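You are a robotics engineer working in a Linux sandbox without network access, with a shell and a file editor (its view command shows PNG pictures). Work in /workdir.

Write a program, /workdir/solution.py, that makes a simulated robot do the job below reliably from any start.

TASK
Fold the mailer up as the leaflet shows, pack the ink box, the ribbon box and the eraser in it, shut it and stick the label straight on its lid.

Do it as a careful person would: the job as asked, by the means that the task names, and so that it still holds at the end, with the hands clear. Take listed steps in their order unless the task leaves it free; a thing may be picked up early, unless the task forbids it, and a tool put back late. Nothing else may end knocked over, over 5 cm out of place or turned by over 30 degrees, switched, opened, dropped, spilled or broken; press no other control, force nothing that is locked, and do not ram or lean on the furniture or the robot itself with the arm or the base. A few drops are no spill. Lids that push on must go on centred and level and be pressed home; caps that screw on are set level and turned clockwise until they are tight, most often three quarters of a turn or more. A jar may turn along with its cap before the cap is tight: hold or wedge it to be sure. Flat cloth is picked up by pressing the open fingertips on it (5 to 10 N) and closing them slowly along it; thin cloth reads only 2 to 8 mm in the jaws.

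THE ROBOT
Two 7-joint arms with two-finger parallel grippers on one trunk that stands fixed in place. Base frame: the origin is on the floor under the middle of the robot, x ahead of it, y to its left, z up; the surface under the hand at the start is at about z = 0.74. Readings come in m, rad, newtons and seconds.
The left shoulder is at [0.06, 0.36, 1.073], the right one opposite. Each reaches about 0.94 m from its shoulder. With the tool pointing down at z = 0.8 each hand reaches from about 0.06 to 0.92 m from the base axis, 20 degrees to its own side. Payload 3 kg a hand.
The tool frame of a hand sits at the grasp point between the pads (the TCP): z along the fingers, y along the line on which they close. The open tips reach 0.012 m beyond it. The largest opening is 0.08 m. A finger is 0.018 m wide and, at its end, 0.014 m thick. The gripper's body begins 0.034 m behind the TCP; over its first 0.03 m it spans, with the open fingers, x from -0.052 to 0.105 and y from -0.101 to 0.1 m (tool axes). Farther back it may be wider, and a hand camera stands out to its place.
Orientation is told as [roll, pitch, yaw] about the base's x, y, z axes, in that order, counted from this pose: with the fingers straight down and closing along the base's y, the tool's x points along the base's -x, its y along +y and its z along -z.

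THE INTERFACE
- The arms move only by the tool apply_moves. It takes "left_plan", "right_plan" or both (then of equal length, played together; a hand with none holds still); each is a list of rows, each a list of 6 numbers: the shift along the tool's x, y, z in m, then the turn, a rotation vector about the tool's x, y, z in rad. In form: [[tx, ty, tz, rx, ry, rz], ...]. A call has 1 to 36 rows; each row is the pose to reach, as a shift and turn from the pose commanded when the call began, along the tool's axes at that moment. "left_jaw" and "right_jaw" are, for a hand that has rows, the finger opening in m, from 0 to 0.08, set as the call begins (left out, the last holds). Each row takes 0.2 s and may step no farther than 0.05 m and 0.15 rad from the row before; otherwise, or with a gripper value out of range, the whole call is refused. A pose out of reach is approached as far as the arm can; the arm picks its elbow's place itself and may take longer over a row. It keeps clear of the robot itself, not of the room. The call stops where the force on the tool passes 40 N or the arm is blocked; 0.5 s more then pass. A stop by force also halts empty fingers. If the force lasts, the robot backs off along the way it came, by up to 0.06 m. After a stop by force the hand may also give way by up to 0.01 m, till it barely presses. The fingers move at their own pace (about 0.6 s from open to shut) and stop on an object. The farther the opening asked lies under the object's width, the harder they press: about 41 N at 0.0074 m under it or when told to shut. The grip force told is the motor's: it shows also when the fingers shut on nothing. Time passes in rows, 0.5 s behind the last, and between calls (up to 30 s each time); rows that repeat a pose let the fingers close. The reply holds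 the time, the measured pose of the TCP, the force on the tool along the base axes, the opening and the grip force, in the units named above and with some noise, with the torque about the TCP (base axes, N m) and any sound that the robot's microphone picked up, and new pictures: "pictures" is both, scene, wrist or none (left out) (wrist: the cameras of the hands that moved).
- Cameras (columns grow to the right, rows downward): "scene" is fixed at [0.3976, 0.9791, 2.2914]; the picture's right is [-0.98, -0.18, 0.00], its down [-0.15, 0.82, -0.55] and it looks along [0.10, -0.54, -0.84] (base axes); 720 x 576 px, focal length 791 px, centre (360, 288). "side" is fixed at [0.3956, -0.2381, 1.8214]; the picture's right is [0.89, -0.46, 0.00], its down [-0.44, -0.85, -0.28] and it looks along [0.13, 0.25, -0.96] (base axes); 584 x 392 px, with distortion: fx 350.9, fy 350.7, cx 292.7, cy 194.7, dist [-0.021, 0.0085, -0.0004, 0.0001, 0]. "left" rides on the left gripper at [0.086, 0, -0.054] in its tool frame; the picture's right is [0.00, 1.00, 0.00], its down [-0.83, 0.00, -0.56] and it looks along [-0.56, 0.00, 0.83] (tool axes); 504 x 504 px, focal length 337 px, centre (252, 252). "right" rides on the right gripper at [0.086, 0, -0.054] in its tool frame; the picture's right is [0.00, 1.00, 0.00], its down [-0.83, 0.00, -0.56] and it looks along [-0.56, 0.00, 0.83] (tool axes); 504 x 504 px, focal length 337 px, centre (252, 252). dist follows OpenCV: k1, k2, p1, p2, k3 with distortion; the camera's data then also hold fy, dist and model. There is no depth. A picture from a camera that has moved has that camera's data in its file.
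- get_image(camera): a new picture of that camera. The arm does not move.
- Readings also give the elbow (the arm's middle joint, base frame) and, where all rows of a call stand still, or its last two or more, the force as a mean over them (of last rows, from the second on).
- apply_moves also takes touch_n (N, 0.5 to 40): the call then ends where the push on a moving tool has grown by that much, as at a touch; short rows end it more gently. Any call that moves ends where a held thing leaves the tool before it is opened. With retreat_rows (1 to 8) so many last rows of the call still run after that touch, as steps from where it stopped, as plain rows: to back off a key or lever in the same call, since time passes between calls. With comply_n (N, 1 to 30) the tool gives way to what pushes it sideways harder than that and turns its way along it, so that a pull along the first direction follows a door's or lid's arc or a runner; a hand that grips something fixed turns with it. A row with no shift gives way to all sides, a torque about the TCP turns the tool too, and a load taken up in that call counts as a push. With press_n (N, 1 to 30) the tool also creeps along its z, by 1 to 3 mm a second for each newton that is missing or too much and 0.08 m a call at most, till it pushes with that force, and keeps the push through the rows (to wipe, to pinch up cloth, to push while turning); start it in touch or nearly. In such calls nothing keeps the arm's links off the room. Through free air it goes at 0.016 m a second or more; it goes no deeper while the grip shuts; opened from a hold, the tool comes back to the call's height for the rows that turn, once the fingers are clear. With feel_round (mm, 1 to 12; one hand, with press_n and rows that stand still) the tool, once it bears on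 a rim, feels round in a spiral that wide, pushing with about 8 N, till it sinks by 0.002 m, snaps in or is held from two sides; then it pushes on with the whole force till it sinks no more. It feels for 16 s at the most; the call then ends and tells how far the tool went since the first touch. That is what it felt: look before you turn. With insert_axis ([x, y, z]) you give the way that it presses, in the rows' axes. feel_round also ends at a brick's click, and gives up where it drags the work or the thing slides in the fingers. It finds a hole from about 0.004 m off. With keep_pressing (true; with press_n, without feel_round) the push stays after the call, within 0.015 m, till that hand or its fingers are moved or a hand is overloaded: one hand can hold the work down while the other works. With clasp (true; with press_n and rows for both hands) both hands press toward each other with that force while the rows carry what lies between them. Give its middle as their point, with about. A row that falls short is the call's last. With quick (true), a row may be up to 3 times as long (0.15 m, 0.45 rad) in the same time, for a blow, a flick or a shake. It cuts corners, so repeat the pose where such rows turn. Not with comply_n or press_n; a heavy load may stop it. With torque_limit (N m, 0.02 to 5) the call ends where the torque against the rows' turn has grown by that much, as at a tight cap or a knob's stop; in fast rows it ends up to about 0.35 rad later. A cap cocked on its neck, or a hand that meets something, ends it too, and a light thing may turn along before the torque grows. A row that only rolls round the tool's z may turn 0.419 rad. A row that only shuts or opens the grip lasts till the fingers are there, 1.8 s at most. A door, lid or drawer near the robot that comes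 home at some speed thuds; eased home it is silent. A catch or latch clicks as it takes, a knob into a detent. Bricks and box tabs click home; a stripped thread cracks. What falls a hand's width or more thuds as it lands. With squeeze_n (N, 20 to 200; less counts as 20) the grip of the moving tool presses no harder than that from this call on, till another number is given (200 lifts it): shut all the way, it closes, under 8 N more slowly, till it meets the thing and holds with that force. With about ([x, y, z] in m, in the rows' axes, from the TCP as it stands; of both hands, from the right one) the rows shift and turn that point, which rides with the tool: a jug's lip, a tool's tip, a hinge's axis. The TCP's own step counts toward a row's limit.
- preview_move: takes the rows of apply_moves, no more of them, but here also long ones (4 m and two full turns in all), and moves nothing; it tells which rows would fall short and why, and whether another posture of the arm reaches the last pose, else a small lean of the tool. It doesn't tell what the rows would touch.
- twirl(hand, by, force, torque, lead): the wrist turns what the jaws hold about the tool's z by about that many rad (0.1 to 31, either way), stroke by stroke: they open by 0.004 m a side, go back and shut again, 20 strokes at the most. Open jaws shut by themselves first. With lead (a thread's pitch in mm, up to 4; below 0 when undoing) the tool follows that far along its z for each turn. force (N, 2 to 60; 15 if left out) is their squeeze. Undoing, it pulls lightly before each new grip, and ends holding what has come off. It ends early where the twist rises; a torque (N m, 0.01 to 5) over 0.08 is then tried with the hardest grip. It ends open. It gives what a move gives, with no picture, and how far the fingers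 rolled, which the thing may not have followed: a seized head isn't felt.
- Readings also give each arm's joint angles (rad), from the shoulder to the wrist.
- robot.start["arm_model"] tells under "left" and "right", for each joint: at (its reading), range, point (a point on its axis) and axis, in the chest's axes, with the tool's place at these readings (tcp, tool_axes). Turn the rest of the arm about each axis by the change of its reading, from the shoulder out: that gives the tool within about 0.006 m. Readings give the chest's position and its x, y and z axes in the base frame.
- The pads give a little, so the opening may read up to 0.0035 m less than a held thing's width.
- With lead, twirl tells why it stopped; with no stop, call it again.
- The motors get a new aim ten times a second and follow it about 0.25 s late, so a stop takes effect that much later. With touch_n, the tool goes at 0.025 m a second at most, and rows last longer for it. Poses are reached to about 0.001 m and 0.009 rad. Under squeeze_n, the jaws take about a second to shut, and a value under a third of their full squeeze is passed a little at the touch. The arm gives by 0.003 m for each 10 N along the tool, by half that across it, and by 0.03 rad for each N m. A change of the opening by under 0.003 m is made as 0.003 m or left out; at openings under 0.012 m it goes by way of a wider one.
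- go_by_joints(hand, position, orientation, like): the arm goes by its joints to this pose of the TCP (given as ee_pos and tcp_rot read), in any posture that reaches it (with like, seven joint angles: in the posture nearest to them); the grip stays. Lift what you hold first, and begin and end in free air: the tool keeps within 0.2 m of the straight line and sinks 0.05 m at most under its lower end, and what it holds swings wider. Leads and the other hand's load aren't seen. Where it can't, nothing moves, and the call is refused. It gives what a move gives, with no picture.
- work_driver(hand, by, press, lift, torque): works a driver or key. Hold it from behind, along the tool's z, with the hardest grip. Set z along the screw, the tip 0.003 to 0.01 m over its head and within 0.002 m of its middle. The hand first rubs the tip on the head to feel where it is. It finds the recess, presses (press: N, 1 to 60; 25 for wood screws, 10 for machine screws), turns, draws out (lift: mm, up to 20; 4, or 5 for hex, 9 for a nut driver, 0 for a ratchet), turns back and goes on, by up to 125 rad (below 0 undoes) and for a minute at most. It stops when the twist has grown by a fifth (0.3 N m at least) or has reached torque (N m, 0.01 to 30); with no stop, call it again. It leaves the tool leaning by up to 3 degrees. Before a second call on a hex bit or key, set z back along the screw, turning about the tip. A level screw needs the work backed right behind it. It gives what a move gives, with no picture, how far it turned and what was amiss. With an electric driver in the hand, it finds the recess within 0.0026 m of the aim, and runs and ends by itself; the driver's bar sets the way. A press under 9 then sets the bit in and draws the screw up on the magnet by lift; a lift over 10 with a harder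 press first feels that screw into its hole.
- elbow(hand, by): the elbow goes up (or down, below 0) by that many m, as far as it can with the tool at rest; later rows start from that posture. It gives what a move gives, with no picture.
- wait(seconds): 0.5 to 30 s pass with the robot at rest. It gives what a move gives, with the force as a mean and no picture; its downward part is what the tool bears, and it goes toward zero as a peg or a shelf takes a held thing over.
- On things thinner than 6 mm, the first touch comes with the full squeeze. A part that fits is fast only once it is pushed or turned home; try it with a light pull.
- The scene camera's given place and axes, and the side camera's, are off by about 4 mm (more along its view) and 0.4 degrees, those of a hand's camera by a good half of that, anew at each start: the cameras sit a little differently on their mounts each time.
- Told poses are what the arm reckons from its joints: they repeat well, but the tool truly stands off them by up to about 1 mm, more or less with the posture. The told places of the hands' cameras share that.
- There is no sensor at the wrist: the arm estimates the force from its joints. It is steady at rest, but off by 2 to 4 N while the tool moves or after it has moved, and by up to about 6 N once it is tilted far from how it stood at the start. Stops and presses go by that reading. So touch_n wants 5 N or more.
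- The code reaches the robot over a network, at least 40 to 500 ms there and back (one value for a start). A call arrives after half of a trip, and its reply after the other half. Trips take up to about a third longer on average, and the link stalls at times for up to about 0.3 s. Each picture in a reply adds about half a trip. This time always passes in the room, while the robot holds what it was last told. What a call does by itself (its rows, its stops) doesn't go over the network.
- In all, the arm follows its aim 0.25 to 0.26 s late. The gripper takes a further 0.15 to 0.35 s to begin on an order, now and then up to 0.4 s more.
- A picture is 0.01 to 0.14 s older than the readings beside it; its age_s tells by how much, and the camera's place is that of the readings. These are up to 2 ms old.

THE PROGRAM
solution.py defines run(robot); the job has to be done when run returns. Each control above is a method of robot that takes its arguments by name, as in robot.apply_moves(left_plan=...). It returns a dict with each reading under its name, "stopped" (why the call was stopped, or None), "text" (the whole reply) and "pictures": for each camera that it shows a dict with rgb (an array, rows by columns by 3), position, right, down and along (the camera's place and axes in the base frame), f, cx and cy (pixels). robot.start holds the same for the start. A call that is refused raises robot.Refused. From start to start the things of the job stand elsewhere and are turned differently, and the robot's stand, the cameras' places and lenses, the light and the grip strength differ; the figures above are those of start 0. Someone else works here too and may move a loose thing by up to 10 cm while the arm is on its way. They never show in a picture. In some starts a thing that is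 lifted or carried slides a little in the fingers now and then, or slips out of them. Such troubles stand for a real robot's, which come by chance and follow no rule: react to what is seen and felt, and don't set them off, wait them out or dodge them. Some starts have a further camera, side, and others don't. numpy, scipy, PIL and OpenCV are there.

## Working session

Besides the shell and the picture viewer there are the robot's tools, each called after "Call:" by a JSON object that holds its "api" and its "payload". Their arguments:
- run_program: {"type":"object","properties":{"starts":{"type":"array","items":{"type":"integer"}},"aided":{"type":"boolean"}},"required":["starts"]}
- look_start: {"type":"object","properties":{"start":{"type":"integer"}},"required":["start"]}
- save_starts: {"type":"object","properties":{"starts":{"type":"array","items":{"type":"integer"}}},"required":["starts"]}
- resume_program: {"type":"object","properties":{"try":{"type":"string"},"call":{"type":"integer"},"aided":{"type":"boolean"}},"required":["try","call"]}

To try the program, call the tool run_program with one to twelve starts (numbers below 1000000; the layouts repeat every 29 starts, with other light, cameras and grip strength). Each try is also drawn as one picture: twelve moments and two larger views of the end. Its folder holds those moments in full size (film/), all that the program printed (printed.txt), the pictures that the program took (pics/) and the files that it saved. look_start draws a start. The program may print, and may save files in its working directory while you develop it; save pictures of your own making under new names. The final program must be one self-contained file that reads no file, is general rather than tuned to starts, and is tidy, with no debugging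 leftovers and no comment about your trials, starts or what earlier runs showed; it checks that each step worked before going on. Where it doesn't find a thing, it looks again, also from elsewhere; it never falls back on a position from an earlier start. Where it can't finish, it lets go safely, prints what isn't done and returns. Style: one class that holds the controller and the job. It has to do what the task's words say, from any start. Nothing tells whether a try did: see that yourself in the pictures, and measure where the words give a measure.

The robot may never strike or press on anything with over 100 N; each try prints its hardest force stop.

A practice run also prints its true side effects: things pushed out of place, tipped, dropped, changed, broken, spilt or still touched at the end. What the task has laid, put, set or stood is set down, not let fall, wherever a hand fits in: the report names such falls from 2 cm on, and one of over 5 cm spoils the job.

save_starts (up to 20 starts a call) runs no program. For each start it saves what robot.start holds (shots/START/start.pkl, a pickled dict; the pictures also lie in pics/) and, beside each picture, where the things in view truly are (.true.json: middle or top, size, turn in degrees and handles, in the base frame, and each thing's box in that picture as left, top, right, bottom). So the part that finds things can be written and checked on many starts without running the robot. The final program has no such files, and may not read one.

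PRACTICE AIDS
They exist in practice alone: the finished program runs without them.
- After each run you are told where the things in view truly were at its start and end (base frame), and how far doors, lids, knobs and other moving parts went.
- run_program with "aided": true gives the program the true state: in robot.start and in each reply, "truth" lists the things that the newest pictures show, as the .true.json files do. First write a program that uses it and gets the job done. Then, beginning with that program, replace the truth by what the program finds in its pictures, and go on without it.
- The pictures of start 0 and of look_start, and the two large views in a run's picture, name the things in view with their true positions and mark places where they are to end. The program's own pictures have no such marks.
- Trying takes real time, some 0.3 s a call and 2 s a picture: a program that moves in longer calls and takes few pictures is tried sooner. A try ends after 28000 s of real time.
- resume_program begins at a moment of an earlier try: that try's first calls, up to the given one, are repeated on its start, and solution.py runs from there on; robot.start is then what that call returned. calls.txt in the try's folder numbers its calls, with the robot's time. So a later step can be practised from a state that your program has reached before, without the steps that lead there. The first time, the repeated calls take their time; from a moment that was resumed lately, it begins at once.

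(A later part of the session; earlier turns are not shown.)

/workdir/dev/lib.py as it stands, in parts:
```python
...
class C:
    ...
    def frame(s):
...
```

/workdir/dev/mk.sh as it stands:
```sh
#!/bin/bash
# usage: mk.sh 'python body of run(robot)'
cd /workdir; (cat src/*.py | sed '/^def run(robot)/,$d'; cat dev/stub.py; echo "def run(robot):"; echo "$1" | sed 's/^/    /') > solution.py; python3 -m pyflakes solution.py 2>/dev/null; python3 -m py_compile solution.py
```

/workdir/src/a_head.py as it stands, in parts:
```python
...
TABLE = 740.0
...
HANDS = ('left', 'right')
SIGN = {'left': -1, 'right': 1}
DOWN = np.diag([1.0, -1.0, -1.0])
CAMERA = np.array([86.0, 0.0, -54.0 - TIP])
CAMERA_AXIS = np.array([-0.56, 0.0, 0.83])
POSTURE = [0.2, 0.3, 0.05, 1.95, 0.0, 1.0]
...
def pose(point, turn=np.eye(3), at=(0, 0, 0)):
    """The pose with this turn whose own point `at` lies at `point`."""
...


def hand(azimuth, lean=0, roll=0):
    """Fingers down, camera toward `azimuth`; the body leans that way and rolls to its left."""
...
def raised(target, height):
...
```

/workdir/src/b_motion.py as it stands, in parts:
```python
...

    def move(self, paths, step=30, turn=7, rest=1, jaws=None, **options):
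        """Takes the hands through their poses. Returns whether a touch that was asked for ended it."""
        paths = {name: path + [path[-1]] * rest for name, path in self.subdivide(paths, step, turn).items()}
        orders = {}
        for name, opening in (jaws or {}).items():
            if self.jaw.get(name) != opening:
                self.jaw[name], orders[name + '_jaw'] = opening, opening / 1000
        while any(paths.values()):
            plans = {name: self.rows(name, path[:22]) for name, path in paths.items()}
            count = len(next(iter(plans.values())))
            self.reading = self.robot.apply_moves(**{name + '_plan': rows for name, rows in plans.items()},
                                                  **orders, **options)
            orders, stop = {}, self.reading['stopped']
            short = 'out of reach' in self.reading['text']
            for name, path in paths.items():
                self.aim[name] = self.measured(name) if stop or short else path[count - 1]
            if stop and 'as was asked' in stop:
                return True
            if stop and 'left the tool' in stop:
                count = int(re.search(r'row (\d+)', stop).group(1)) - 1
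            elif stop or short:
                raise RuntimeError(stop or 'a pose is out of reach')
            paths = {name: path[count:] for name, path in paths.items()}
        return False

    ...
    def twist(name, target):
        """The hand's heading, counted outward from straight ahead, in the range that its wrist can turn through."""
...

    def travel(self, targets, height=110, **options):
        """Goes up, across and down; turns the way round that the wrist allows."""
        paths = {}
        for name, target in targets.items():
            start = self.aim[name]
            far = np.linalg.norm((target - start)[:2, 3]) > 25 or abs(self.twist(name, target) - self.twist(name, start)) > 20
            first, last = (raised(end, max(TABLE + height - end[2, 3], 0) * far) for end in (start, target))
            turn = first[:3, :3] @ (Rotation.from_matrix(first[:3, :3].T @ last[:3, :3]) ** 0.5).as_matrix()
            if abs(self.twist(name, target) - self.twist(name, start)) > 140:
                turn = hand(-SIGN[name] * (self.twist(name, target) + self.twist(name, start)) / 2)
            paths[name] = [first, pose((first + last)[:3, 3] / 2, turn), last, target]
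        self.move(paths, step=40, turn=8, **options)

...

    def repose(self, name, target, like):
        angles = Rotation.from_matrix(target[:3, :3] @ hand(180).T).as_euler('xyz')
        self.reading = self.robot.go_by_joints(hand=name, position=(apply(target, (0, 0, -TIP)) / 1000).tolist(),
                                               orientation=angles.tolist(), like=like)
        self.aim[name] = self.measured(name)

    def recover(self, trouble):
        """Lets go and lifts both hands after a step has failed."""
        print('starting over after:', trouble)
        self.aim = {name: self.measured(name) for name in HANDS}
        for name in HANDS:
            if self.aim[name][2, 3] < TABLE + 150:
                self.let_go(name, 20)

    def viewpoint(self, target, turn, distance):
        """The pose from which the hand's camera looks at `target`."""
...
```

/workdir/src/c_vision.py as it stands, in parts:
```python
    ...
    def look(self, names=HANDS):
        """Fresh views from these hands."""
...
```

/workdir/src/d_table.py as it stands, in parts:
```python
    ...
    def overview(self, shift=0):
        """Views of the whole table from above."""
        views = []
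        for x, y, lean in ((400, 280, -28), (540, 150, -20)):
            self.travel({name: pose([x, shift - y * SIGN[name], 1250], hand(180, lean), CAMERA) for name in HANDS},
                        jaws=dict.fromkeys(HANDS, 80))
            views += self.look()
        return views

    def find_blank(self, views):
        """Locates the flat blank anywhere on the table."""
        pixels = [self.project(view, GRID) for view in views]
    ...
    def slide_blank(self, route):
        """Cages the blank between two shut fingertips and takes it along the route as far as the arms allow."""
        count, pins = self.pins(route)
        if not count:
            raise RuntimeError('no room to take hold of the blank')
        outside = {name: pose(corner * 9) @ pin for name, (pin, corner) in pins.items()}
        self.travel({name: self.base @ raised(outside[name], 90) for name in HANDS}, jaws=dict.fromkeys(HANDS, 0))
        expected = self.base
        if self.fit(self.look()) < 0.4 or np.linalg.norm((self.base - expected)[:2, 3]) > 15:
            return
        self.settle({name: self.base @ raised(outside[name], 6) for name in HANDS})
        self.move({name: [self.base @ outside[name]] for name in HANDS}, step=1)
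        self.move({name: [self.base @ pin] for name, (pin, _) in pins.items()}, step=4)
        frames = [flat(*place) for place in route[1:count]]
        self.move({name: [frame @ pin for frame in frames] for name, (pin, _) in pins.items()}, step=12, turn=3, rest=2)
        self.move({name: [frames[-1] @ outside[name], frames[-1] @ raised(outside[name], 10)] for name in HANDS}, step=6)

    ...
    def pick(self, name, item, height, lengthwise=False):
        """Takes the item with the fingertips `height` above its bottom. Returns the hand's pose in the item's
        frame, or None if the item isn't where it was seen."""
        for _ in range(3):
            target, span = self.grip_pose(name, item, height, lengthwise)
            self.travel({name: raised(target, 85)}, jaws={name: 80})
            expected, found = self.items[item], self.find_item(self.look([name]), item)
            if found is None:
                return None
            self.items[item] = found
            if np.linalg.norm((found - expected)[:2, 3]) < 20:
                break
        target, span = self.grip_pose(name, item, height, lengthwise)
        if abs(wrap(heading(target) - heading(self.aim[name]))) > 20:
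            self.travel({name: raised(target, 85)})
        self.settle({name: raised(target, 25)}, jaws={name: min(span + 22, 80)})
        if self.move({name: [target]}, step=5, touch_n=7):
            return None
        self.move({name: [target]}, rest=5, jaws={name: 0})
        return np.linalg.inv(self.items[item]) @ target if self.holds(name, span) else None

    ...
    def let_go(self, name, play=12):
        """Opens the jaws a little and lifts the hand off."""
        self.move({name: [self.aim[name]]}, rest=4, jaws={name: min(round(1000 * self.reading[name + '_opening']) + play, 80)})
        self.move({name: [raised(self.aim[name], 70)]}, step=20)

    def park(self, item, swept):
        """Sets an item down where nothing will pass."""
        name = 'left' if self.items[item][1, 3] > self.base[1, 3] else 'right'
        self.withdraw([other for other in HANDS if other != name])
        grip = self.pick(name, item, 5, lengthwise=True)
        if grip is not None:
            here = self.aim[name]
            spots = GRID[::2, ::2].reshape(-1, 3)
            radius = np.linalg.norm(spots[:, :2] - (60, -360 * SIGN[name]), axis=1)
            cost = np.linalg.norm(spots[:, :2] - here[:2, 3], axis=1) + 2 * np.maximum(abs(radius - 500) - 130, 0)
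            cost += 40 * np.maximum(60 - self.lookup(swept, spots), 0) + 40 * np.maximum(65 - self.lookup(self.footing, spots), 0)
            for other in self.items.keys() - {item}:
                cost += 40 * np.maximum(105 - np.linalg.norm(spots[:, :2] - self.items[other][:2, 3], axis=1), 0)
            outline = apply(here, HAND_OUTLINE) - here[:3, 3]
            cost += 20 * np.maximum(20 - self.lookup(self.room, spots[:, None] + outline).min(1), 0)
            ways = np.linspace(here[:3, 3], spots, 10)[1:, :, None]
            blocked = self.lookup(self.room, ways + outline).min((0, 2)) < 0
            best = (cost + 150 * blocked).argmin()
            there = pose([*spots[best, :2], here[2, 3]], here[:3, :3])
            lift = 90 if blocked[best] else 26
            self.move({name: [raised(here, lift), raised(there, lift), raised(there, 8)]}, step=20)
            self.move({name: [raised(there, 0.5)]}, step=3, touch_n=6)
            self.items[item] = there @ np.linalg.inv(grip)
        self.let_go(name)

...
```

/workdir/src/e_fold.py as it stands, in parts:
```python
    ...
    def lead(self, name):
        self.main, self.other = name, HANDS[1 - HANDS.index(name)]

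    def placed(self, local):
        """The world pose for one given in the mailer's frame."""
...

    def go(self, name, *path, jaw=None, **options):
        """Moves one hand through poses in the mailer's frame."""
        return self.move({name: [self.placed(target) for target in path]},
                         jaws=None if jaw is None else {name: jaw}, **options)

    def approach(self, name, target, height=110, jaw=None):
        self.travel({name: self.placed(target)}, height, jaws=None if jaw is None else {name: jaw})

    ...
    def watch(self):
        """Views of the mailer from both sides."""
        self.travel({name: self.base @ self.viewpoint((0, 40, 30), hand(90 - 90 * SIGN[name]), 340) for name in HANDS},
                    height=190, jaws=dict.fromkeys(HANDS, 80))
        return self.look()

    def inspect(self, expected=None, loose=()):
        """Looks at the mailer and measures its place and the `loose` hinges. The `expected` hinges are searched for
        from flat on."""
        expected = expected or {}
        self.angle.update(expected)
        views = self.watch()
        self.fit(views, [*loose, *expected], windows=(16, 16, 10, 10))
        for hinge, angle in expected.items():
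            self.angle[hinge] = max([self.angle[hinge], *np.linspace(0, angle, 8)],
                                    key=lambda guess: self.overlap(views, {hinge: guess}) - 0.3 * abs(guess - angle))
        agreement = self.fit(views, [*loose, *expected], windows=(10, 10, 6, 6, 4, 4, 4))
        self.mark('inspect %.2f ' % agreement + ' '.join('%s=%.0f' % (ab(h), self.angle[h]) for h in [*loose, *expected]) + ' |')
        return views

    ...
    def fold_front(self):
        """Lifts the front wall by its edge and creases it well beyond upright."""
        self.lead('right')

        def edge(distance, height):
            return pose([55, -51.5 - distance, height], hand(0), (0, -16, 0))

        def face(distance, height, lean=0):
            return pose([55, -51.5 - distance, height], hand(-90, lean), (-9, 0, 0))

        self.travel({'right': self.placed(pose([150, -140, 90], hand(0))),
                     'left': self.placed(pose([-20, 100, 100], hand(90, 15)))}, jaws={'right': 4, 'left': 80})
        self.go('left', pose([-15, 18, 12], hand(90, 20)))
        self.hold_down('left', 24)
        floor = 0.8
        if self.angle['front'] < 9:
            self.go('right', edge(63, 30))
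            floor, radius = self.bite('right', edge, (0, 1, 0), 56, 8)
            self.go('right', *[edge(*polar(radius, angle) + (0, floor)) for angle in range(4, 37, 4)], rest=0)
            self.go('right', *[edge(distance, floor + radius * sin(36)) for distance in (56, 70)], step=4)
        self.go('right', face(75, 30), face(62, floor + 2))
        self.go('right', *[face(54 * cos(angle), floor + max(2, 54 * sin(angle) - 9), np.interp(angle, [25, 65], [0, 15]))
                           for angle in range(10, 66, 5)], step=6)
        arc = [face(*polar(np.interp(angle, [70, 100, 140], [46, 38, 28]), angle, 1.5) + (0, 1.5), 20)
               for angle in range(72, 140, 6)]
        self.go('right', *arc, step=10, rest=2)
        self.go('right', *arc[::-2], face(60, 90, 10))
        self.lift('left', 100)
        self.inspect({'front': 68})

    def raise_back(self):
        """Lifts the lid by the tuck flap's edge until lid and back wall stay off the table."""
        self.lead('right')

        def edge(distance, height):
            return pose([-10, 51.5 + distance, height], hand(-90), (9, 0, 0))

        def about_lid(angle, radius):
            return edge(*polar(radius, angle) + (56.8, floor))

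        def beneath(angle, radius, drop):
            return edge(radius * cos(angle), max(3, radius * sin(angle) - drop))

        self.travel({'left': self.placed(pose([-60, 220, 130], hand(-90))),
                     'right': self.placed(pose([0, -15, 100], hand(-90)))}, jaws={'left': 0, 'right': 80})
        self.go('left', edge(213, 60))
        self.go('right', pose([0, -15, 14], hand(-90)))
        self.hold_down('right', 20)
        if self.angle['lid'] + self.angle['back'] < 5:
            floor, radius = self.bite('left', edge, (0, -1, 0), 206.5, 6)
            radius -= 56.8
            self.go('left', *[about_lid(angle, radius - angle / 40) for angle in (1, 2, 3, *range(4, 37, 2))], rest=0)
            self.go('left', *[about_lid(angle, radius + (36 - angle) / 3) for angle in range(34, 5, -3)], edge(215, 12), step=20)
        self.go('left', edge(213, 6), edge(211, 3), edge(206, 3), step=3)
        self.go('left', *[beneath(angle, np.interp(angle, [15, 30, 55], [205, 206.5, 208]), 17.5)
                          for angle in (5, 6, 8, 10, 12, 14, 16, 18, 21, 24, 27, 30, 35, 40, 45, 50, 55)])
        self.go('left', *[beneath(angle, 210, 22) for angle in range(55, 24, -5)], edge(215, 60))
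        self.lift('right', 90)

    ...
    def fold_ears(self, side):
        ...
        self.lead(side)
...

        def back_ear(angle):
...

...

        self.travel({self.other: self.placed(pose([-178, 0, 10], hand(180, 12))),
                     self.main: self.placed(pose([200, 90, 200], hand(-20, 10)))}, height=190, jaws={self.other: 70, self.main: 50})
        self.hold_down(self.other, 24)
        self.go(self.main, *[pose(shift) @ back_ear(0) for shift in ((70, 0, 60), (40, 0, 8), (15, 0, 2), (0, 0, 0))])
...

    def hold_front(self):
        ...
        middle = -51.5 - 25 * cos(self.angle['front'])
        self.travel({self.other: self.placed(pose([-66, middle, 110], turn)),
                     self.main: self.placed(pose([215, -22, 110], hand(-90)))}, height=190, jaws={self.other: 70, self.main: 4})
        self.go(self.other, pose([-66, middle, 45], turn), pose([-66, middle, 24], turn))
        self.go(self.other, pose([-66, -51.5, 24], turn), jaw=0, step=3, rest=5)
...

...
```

```bash
cd /workdir; ls runs | tail -8; cat dev/mont.py dev/vt.py
```

```text
078_start20
079_start10
079_start2
079_start20
079_start25
080_start0
080_start1
080_start16
import sys,glob,os
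from PIL import Image,ImageDraw
# usage: mont.py pattern cols width [run]
runs=sorted(glob.glob('/workdir/runs/*'),key=lambda p:int(os.path.basename(p).split('_')[0]))
d=runs[-1] if len(sys.argv)<5 else [r for r in runs if int(os.path.basename(r).split('_')[0])==int(sys.argv[4])][0]
fs=[]
for p in sys.argv[1].split(','): fs+=sorted(glob.glob(d+'/'+p+'.png'))
fs=[f for f in fs if '/000_' not in f]
n=int(sys.argv[2]); w=int(sys.argv[3]); ims=[Image.open(f).convert('RGB') for f in fs]
h=max(int(w*i.height/i.width) for i in ims)
W=Image.new('RGB',(w*n,h*((len(ims)+n-1)//n)))
for k,(f,i) in enumerate(zip(fs,ims)):
    i=i.resize((w,int(w*i.height/i.width)),Image.LANCZOS); ImageDraw.Draw(i).text((3,3),os.path.basename(f),fill=(255,255,0)); W.paste(i,(w*(k%n),h*(k//n)))
W.save('/workdir/tmp/a.png'); print(d,len(fs))
import pickle,cv2,numpy as np,glob,sys,time
src=''.join(open(f).read() for f in sorted(glob.glob('/workdir/src/*.py')))
exec(src)
class Fake: pass
def mk(reading):
    r=Fake(); r.start=reading; return MailerJob(r)
def yaw(M): return np.degrees(np.arctan2(M[1,0],M[0,0]))
def survey(f):
    data,T=pickle.load(open(f,'rb')); j=mk(data[0][2]); V=[]
    for tag,P,rd in data:
        j.reading=rd
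        for n in HANDS: v=j.develop(n,P[n]); v['card']=j.cardness(v); v['rgb']=P[n]['rgb']; V.append(v)
    return j,V,T
def draw(j,v,k=2):
    im=cv2.resize(v['rgb'],None,fx=k,fy=k,interpolation=cv2.INTER_CUBIC); im[cv2.resize(v['clear'],None,fx=k,fy=k)==0]//=2
    F=j.panel_frames(j.base,j.angle)
    for c in [j.panel_corners(F,n,1.5) for n in F]: cv2.polylines(im,[np.int32(((j.project(v,c)+.5)*k-.5)*16)],True,(255,0,0),1,cv2.LINE_AA,4)
    return im

def chartpic(j,V,route=None,k=1):
    im=np.zeros((*GRID.shape[:2],3),'u1')
    for v in V[::-1]:
        px=j.project(v,GRID); m=j.sample(v['clear'],px)>0; im[m]=j.sample(v['rgb'],px)[m]
    im[j.room<0]=im[j.room<0]//2+np.uint8([100,0,0]); im[int((j.edge-100)/5)]=(0,255,0)
    if route is not None:
        sw=j.swept(route); im[(sw>0)&(sw<8)]=(255,255,0); f=j.footprint([flat(*route[-1])]); im[f>cv2.erode(f,np.ones((3,3),'u1'))]=(0,255,255)
    for it in j.items:
        for c,r in np.int32(np.round(j.cells(j.item_outline(it)))): im[r,c]=0
    return cv2.resize(np.ascontiguousarray(im[::-1,::-1]),None,fx=k,fy=k,interpolation=cv2.INTER_NEAREST)
```

```bash
cd /workdir && python3 - <<'E'
import re
def sub(f,a,b,n=1):
    s=open(f).read(); assert s.count(a)>=1,(f,a); s=s.replace(a,b) if n==0 else s.replace(a,b,n); open(f,'w').write(s)
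f='src/b_motion.py'
s=open(f).read()
i=s.index('    def travel('); k=s.index('    def repose(')
s=s[:i]+'''    def travel(self, name, target, height=110, jaw=None):
        """Goes up, across and down; turns the way round that the wrist allows."""
        start = self.aim[name]
        twists = self.twist(name, start), self.twist(name, target)
        far = np.linalg.norm((target - start)[:2, 3]) > 25 or np.ptp(twists) > 20
        first, last = (raised(end, max(TABLE + height - end[2, 3], 0) * far) for end in (start, target))
        turn = first[:3, :3] @ (Rotation.from_matrix(first[:3, :3].T @ last[:3, :3]) ** 0.5).as_matrix()
        if np.ptp(twists) > 140:
            turn = hand(-SIGN[name] * np.mean(twists))
        self.move({name: [first, pose((first + last)[:3, 3] / 2, turn), last, target]}, step=40, turn=8, jaw=jaw)

    def withdraw(self, name):
        """Takes the hand out of the way, and back to the usual posture if its wrist has flipped."""
        self.travel(name, pose([480, -380 * SIGN[name], 1040], hand(180)), height=200)
        joints = self.reading[name + '_joint angles']
        if abs(joints[4]) > 1.2 or abs(joints[6]) > 1.5:
            self.repose(name, self.aim[name], POSTURE + [0.2])

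'''+s[k:]
s=s.replace("rest=1, jaws=None, **options","rest=1, jaw=None, **options")
s=s.replace("""        orders = {}
        for name, opening in (jaws or {}).items():
            if self.jaw.get(name) != opening:
                self.jaw[name], orders[name + '_jaw'] = opening, opening / 1000
""","""        orders = {}
        for name in paths:
            if jaw not in (None, self.jaw.get(name)):
                self.jaw[name], orders[name + '_jaw'] = jaw, jaw / 1000
""")
open(f,'w').write(s)
f='src/d_table.py'
sub(f,"""            self.travel({name: pose([x, shift - y * SIGN[name], 1250], hand(180, lean), CAMERA) for name in HANDS},
                        jaws=dict.fromkeys(HANDS, 80))
""","""            for name in HANDS:
                self.travel(name, pose([x, shift - y * SIGN[name], 1250], hand(180, lean), CAMERA), jaw=80)
""")
sub(f,"""        self.travel({name: self.base @ raised(outside[name], 90) for name in HANDS}, jaws=dict.fromkeys(HANDS, 0))
""","""        for name in HANDS:
            self.travel(name, self.base @ raised(outside[name], 90), jaw=0)
""")
sub(f,"self.travel({name: raised(target, 85)}, jaws={name: 80})","self.travel(name, raised(target, 85), jaw=80)")
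sub(f,"self.travel({name: raised(target, 85)})","self.travel(name, raised(target, 85))")
sub(f,"jaws={name: min(span + 22, 80)})","jaw=min(span + 22, 80))")
sub(f,"rest=5, jaws={name: 0})","rest=5, jaw=0)")
sub(f,"jaws={name: min(round(1000 * self.reading[name + '_opening']) + play, 80)})","jaw=min(round(1000 * self.reading[name + '_opening']) + play, 80))")
sub(f,"self.withdraw([other for other in HANDS if other != name])","self.withdraw(PARTNER[name])")
sub('src/a_head.py',"SIGN = {'left': -1, 'right': 1}\n","SIGN = {'left': -1, 'right': 1}\nPARTNER = {'left': 'right', 'right': 'left'}\n")
f='src/e_fold.py'
sub(f,"name, HANDS[1 - HANDS.index(name)]","name, PARTNER[name]")
sub(f,"""    def go(self, name, *path, jaw=None, **options):
        \"\"\"Moves one hand through poses in the mailer's frame.\"\"\"
        return self.move({name: [self.placed(target) for target in path]},
                         jaws=None if jaw is None else {name: jaw}, **options)
""","""    def go(self, name, *path, **options):
        \"\"\"Moves one hand through poses in the mailer's frame.\"\"\"
        return self.move({name: [self.placed(target) for target in path]}, **options)
""")
sub(f,"self.travel({name: self.placed(target)}, height, jaws=None if jaw is None else {name: jaw})","self.travel(name, self.placed(target), height, jaw)")
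sub(f,"""        self.travel({name: self.base @ self.viewpoint((0, 40, 30), hand(90 - 90 * SIGN[name]), 340) for name in HANDS},
                    height=190, jaws=dict.fromkeys(HANDS, 80))
""","""        for name in sorted(HANDS, key=lambda name: SIGN[name] * (self.aim[name][1, 3] - self.base[1, 3])):
            self.travel(name, self.base @ self.viewpoint((0, 40, 30), hand(90 - 90 * SIGN[name]), 340), height=190, jaw=80)
""")
sub(f,"""        views = self.watch()
        for name in HANDS:
            self.lead(name)
            self.travel({self.main: self.placed(self.viewpoint((0, 40, 0), hand(-165), 330)),
                         self.other: self.placed(self.viewpoint((-250, 40, 0), hand(-90, -20), 330))},
                        jaws=dict.fromkeys(HANDS, 80))
            views += self.look()
""","""        views = []
        for name in HANDS:
            self.lead(name)
            self.withdraw(self.other)
            for target, turn in (((0, 40, 0), hand(-165)), ((250, 40, 0), hand(-90, -20))):
                self.approach(name, self.viewpoint(target, turn, 330), jaw=80)
                views += self.look([name])
        views += self.watch()
""")
sub(f,"""        self.travel({'right': self.placed(pose([150, -140, 90], hand(0))),
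                     'left': self.placed(pose([-20, 100, 100], hand(90, 15)))}, jaws={'right': 4, 'left': 80})
""","""        self.approach('right', pose([150, -140, 90], hand(0)), jaw=4)
        self.approach('left', pose([-20, 100, 100], hand(90, 15)), jaw=80)
""")
sub(f,"""        self.travel({'left': self.placed(pose([-60, 220, 130], hand(-90))),
                     'right': self.placed(pose([0, -15, 100], hand(-90)))}, jaws={'left': 0, 'right': 80})
        self.go('left', edge(213, 60))
""","""        self.approach('left', pose([-100, 240, 130], hand(-90)), jaw=0)
        self.go('left', edge(213, 60))
        self.approach('right', pose([0, -15, 100], hand(-90)), jaw=80)
""")
sub(f,"""        self.travel({self.other: self.placed(pose([-178, 0, 10], hand(180, 12))),
                     self.main: self.placed(pose([200, 90, 200], hand(-20, 10)))}, height=190, jaws={self.other: 70, self.main: 50})
""","""        self.approach(self.other, pose([-178, 0, 10], hand(180, 12)), height=190, jaw=70)
        self.approach(self.main, pose([200, 90, 200], hand(-20, 10)), height=190, jaw=50)
""")
sub(f,"""        self.travel({self.other: self.placed(pose([-66, middle, 110], turn)),
                     self.main: self.placed(pose([215, -22, 110], hand(-90)))}, height=190, jaws={self.other: 70, self.main: 4})
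""","""        self.approach(self.main, pose([215, -22, 110], hand(-90)), height=190, jaw=4)
        self.approach(self.other, pose([-66, middle, 110], turn), height=190, jaw=70)
""")
E
grep -n "jaws\|travel({" src/*.py
dev/mk.sh 'dev(robot,["make_room()","calibrate()","fold_front()","raise_back()","fold_back()","fold_ears(\"left\")","fold_ears(\"right\")","fold_side(\"right\")","fold_side(\"left\")"])'
```

```text
src/d_table.py:253:        """Opens the jaws a little and lifts the hand off."""
src/e_fold.py:237:        """A pose with the jaws across the side wall, rolled outward."""
```

Call:
{"api": "run_program", "payload": {"starts": [16,1,0], "aided": true}}

```text
start 16: the program ran to its end; ended at 164 s after 69 calls; force stops 0; side effects: none; picture: runs/081_start16/film.png
truly, at the start (base frame, m): mailer middle [0.454, -0.014, 0.741], turned -85.0 degrees; ink box middle [0.584, 0.256, 0.749], turned -146.0 degrees; mailer inside top [0.458, -0.014, 0.743], turned -85.0 degrees; ribbon box middle [0.611, 0.391, 0.748], turned 67.0 degrees; eraser middle [0.57, -0.343, 0.748], turned -16.0 degrees; label middle [0.652, -0.262, 0.799], turned -79.0 degrees; label feeder middle [0.689, -0.254, 0.775], turned -79.0 degrees; mailer right lid wing middle [0.621, -0.103, 0.741], turned to 0.0 degrees (shut 90.0, open 0.0); mailer right back ear middle [0.542, -0.12, 0.741], turned to 0.0 degrees (shut 90.0, open 0.0); mailer right inner wall middle [0.469, -0.198, 0.741], turned to -0.0 degrees (shut 90.0, open 0.0); mailer left lid wing middle [0.604, 0.101, 0.741], turned to 0.0 degrees (shut 90.0, open 0.0); mailer right wall top middle [0.467, -0.168, 0.741], turned to -0.0 degrees (shut 90.0, open 0.0); leaflet middle [0.882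, -0.057, 0.873], turned -95.0 degrees; mailer left back ear middle [0.523, 0.104, 0.741], turned to 0.0 degrees (shut 90.0, open 0.0); mailer right outer wall middle [0.464, -0.136, 0.741], turned to -0.0 degrees (shut 90.0, open 0.0); mailer left inner wall middle [0.439, 0.17, 0.741], turned to -0.0 degrees (shut 90.0, open 0.0)
truly, at the end (base frame, m): mailer middle [0.47, 0.059, 0.742], turned -90.0 degrees; ink box middle [0.669, 0.289, 0.749], turned -146.0 degrees; mailer inside top [0.474, 0.059, 0.743], turned -90.0 degrees; ribbon box middle [0.611, 0.391, 0.748], turned 67.0 degrees; eraser middle [0.57, -0.343, 0.748], turned -16.0 degrees; label middle [0.652, -0.262, 0.799], turned -79.0 degrees; mailer front wall middle [0.409, 0.059, 0.768], turned to 68.9 degrees (shut 90.0, open 0.0); mailer back wall middle [0.55, 0.06, 0.742], turned to 0.1 degrees (shut 90.0, open 0.0); mailer left front ear middle [0.408, 0.171, 0.767], turned to -0.0 degrees (shut 90.0, open 0.0); mailer left outer wall middle [0.469, 0.181, 0.742], turned to 0.1 degrees (shut 90.0, open 0.0); mailer left back ear middle [0.548, 0.172, 0.742], turned to 0.1 degrees (shut 90.0, open 0.0); mailer right front ear middle [0.41, -0.054, 0.767], turned to 0.0 degrees (shut 90.0, open 0.0); mailer left wall top middle [0.469, 0.213, 0.742], turned to 0.1 degrees (shut 90.0, open 0.0); mailer lid middle [0.629, 0.06, 0.742], turned to -0.0 degrees (shut 90.0, open 0.0); mailer right outer wall middle [0.471, -0.063, 0.742], turned to 0.0 degrees (shut 90.0, open 0.0); mailer right back ear middle [0.55, -0.053, 0.742], turned to 0.0 degrees (shut 90.0, open 0.0)
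truly, parts that move: mailer right lid wing turns from 90 (shut) to 0 (open) degrees: 0 at the start, 0 to 0 on the way, 0 at the end; mailer right back ear turns from 90 (shut) to 0 (open) degrees: 0 at the start, 0 to 0 on the way, 0 at the end; mailer right inner wall turns from 90 (shut) to 0 (open) degrees: -0 at the start, -0 to -0 on the way, -0 at the end; mailer left lid wing turns from 90 (shut) to 0 (open) degrees: 0 at the start, 0 to 0 on the way, 0 at the end; mailer right wall top turns from 90 (shut) to 0 (open) degrees: -0 at the start, -0 to -0 on the way, 0 at the end; mailer left back ear turns from 90 (shut) to 0 (open) degrees: 0 at the start, 0 to 0.1 on the way, 0.1 at the end; mailer right outer wall turns from 90 (shut) to 0 (open) degrees: -0 at the start, -0 to -0 on the way, 0 at the end; mailer left inner wall turns from 90 (shut) to 0 (open) degrees: -0 at the start, -0 to -0 on the way, -0 at the end
[36] 82s make_room()  M(-2,-1,2 y0 t0) 
[49] 114s calibrated  M(0,-1,2 y0 t0) 
[49] 114s calibrate()  M(0,-1,2 y0 t0) 
FAILED fold_front() a pose is out of reach
[69] 164s fail  M(0,0,2 y0 t0) front=69 | right hand out of reach, approached as far as the arm can: row 6 (row 6: the arm would meet the other arm; short by 0.005 m and 0.035 rad)

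start 1: the program ran to its end; ended at 183 s after 74 calls; force stops 0; side effects: none; picture: runs/081_start1/film.png
truly, at the start (base frame, m): mailer middle [0.391, -0.034, 0.741], turned -96.0 degrees; ink box middle [0.596, 0.282, 0.749], turned -81.0 degrees; mailer inside top [0.395, -0.034, 0.743], turned -96.0 degrees; ribbon box middle [0.394, 0.29, 0.748], turned 144.0 degrees; eraser middle [0.387, -0.313, 0.748], turned 104.0 degrees; label middle [0.531, -0.258, 0.799], turned -121.0 degrees; mailer left inner wall middle [0.411, 0.15, 0.741], turned to -0.0 degrees (shut 90.0, open 0.0); mailer left wall top middle [0.407, 0.119, 0.741], turned to -0.0 degrees (shut 90.0, open 0.0); mailer left back ear middle [0.481, 0.07, 0.741], turned to 0.0 degrees (shut 90.0, open 0.0); mailer left outer wall middle [0.404, 0.088, 0.741], turned to -0.0 degrees (shut 90.0, open 0.0); label feeder middle [0.563, -0.277, 0.775], turned -121.0 degrees; mailer left lid wing middle [0.56, 0.052, 0.741], turned to 0.0 degrees (shut 90.0, open 0.0); mailer right lid wing middle [0.538, -0.153, 0.741], turned to 0.0 degrees (shut 90.0, open 0.0); mailer right back ear middle [0.457, -0.154, 0.741], turned to 0.0 degrees (shut 90.0, open 0.0); mailer left front ear middle [0.325, 0.086, 0.741], turned to -0.0 degrees (shut 90.0, open 0.0); mailer lid middle [0.549, -0.051, 0.741], turned to -0.0 degrees (shut 90.0, open 0.0)
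truly, at the end (base frame, m): mailer middle [0.376, 0.059, 0.742], turned -90.0 degrees; ink box middle [0.596, 0.282, 0.749], turned -81.0 degrees; mailer inside top [0.38, 0.059, 0.743], turned -90.0 degrees; ribbon box middle [0.463, 0.369, 0.748], turned 144.0 degrees; eraser middle [0.387, -0.313, 0.748], turned 104.0 degrees; label middle [0.531, -0.258, 0.799], turned -121.0 degrees; mailer tuck flap middle [0.609, 0.06, 0.742], turned to -0.0 degrees (shut 90.0, open 0.0); mailer lid middle [0.535, 0.06, 0.742], turned to -0.0 degrees (shut 90.0, open 0.0); mailer left lid wing middle [0.534, 0.162, 0.742], turned to 0.0 degrees (shut 90.0, open 0.0); mailer right lid wing middle [0.535, -0.043, 0.742], turned to 0.0 degrees (shut 90.0, open 0.0); leaflet middle [0.834, 0.062, 0.873], turned -69.0 degrees; mailer back wall middle [0.456, 0.059, 0.742], turned to 0.0 degrees (shut 90.0, open 0.0); mailer right front ear middle [0.315, -0.054, 0.767], turned to 0.1 degrees (shut 90.0, open 0.0); mailer front wall middle [0.314, 0.059, 0.768], turned to 67.5 degrees (shut 90.0, open 0.0); mailer right outer wall middle [0.377, -0.063, 0.742], turned to 0.0 degrees (shut 90.0, open 0.0); mailer right back ear middle [0.455, -0.053, 0.742], turned to 0.0 degrees (shut 90.0, open 0.0)
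truly, parts that move: mailer left inner wall turns from 90 (shut) to 0 (open) degrees: -0 at the start, -0 to -0 on the way, -0 at the end; mailer left wall top turns from 90 (shut) to 0 (open) degrees: -0 at the start, -0 to 0.1 on the way, 0.1 at the end; mailer left back ear turns from 90 (shut) to 0 (open) degrees: 0 at the start, 0 to 0 on the way, 0 at the end; mailer left outer wall turns from 90 (shut) to 0 (open) degrees: -0 at the start, -0 to 0.1 on the way, 0.1 at the end; mailer left lid wing turns from 90 (shut) to 0 (open) degrees: 0 at the start, 0 to 0 on the way, 0 at the end; mailer right lid wing turns from 90 (shut) to 0 (open) degrees: 0 at the start, 0 to 0 on the way, 0 at the end; mailer right back ear turns from 90 (shut) to 0 (open) degrees: 0 at the start, 0 to 0 on the way, 0 at the end; mailer left front ear turns from 90 (shut) to 0 (open) degrees: -0 at the start, -0 to -0 on the way, 0 at the end
[36] 82s make_room()  M(-1,1,2 y-1 t0) 
[49] 116s calibrated  M(-0,-0,2 y0 t0) 
[49] 116s calibrate()  M(-0,-0,2 y0 t0) 
[71] 174s inspect 0.98 front=68 |  M(-1,0,2 y-0 t0) 
[71] 174s fold_front()  M(-1,0,2 y-0 t0) 
FAILED raise_back() a pose is out of reach
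[74] 183s fail  M(-1,0,2 y-0 t0) front=68 | right hand out of reach, approached as far as the arm can: row 5 (row 5: the arm would meet the other arm; short by 0.004 m and 0.035 rad)

start 0: the program ran to its end; ended at 166 s after 68 calls; force stops 1, the hardest at 40 N; side effects: mo box is still touched; picture: runs/081_start0/film.png
truly, at the start (base frame, m): mailer middle [0.45, -0.005, 0.741], turned -80.0 degrees; ink box middle [0.532, 0.395, 0.749], turned -47.0 degrees; mailer inside top [0.454, -0.004, 0.743], turned -80.0 degrees; ribbon box middle [0.711, 0.155, 0.748], turned -104.0 degrees; eraser middle [0.529, -0.412, 0.748], turned 136.0 degrees; label middle [0.637, -0.274, 0.799], turned -115.0 degrees; label feeder middle [0.671, -0.29, 0.775], turned -115.0 degrees; mailer left lid wing middle [0.59, 0.123, 0.741], turned to 0.0 degrees (shut 90.0, open 0.0); mailer left back ear middle [0.509, 0.119, 0.741], turned to 0.0 degrees (shut 90.0, open 0.0); mailer right inner wall middle [0.481, -0.187, 0.741], turned to -0.0 degrees (shut 90.0, open 0.0); mailer tuck flap middle [0.68, 0.034, 0.741], turned to -0.0 degrees (shut 90.0, open 0.0); mailer lid middle [0.607, 0.021, 0.741], turned to -0.0 degrees (shut 90.0, open 0.0); mailer right back ear middle [0.546, -0.103, 0.741], turned to 0.0 degrees (shut 90.0, open 0.0); mailer right lid wing middle [0.624, -0.08, 0.741], turned to 0.0 degrees (shut 90.0, open 0.0); mailer right wall top middle [0.476, -0.157, 0.741], turned to -0.0 degrees (shut 90.0, open 0.0); mailer right outer wall middle [0.471, -0.125, 0.741], turned to -0.0 degrees (shut 90.0, open 0.0)
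truly, at the end (base frame, m): mailer middle [0.484, 0.054, 0.741], turned -90.0 degrees; ink box middle [0.532, 0.395, 0.749], turned -47.0 degrees; mailer inside top [0.488, 0.054, 0.743], turned -90.0 degrees; ribbon box middle [0.689, 0.285, 0.748], turned -104.0 degrees; eraser middle [0.529, -0.412, 0.748], turned 136.0 degrees; label middle [0.637, -0.274, 0.799], turned -115.0 degrees; mailer back wall middle [0.564, 0.054, 0.742], turned to 0.0 degrees (shut 90.0, open 0.0); mailer front wall middle [0.422, 0.054, 0.767], turned to 66.9 degrees (shut 90.0, open 0.0); mailer left outer wall middle [0.484, 0.176, 0.742], turned to 0.2 degrees (shut 90.0, open 0.0); mailer right front ear middle [0.422, -0.058, 0.766], turned to 0.0 degrees (shut 90.0, open 0.0); mailer left back ear middle [0.563, 0.166, 0.742], turned to 0.0 degrees (shut 90.0, open 0.0); mailer left front ear middle [0.422, 0.167, 0.766], turned to 0.0 degrees (shut 90.0, open 0.0); mailer lid middle [0.643, 0.054, 0.742], turned to -0.0 degrees (shut 90.0, open 0.0); mailer right outer wall middle [0.484, -0.068, 0.742], turned to 0.0 degrees (shut 90.0, open 0.0); mailer right back ear middle [0.563, -0.058, 0.742], turned to 0.1 degrees (shut 90.0, open 0.0); mailer left wall top middle [0.484, 0.208, 0.742], turned to 0.1 degrees (shut 90.0, open 0.0)
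truly, parts that move: mailer left lid wing turns from 90 (shut) to 0 (open) degrees: 0 at the start, 0 to 0 on the way, 0 at the end; mailer left back ear turns from 90 (shut) to 0 (open) degrees: 0 at the start, 0 to 0 on the way, 0 at the end; mailer right inner wall turns from 90 (shut) to 0 (open) degrees: -0 at the start, -0 to -0 on the way, -0 at the end; mailer tuck flap turns from 90 (shut) to 0 (open) degrees: -0 at the start, -0 to -0 on the way, 0 at the end; mailer lid turns from 90 (shut) to 0 (open) degrees: -0 at the start, -0 to -0 on the way, -0 at the end; mailer right back ear turns from 90 (shut) to 0 (open) degrees: 0 at the start, 0 to 0.1 on the way, 0.1 at the end; mailer right lid wing turns from 90 (shut) to 0 (open) degrees: 0 at the start, 0 to 0 on the way, 0 at the end; mailer right wall top turns from 90 (shut) to 0 (open) degrees: -0 at the start, -0 to -0 on the way, 0 at the end
[36] 86s make_room()  M(1,-1,2 y-0 t0) 
[49] 118s calibrated  M(-1,-0,2 y-0 t0) 
[49] 118s calibrate()  M(-1,-0,2 y-0 t0) 
FAILED fold_front() stopped in row 2 (left hand): the force on the tool passed its limit at 40 N (the readings are from after the stop); the commanded pose is now the measured one
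[68] 166s fail  M(0,2,1 y1 t0) front=67 STOP stopped in row 2 (left hand): the force on the tool passed its limit at 40 N (the readings are from after the
```

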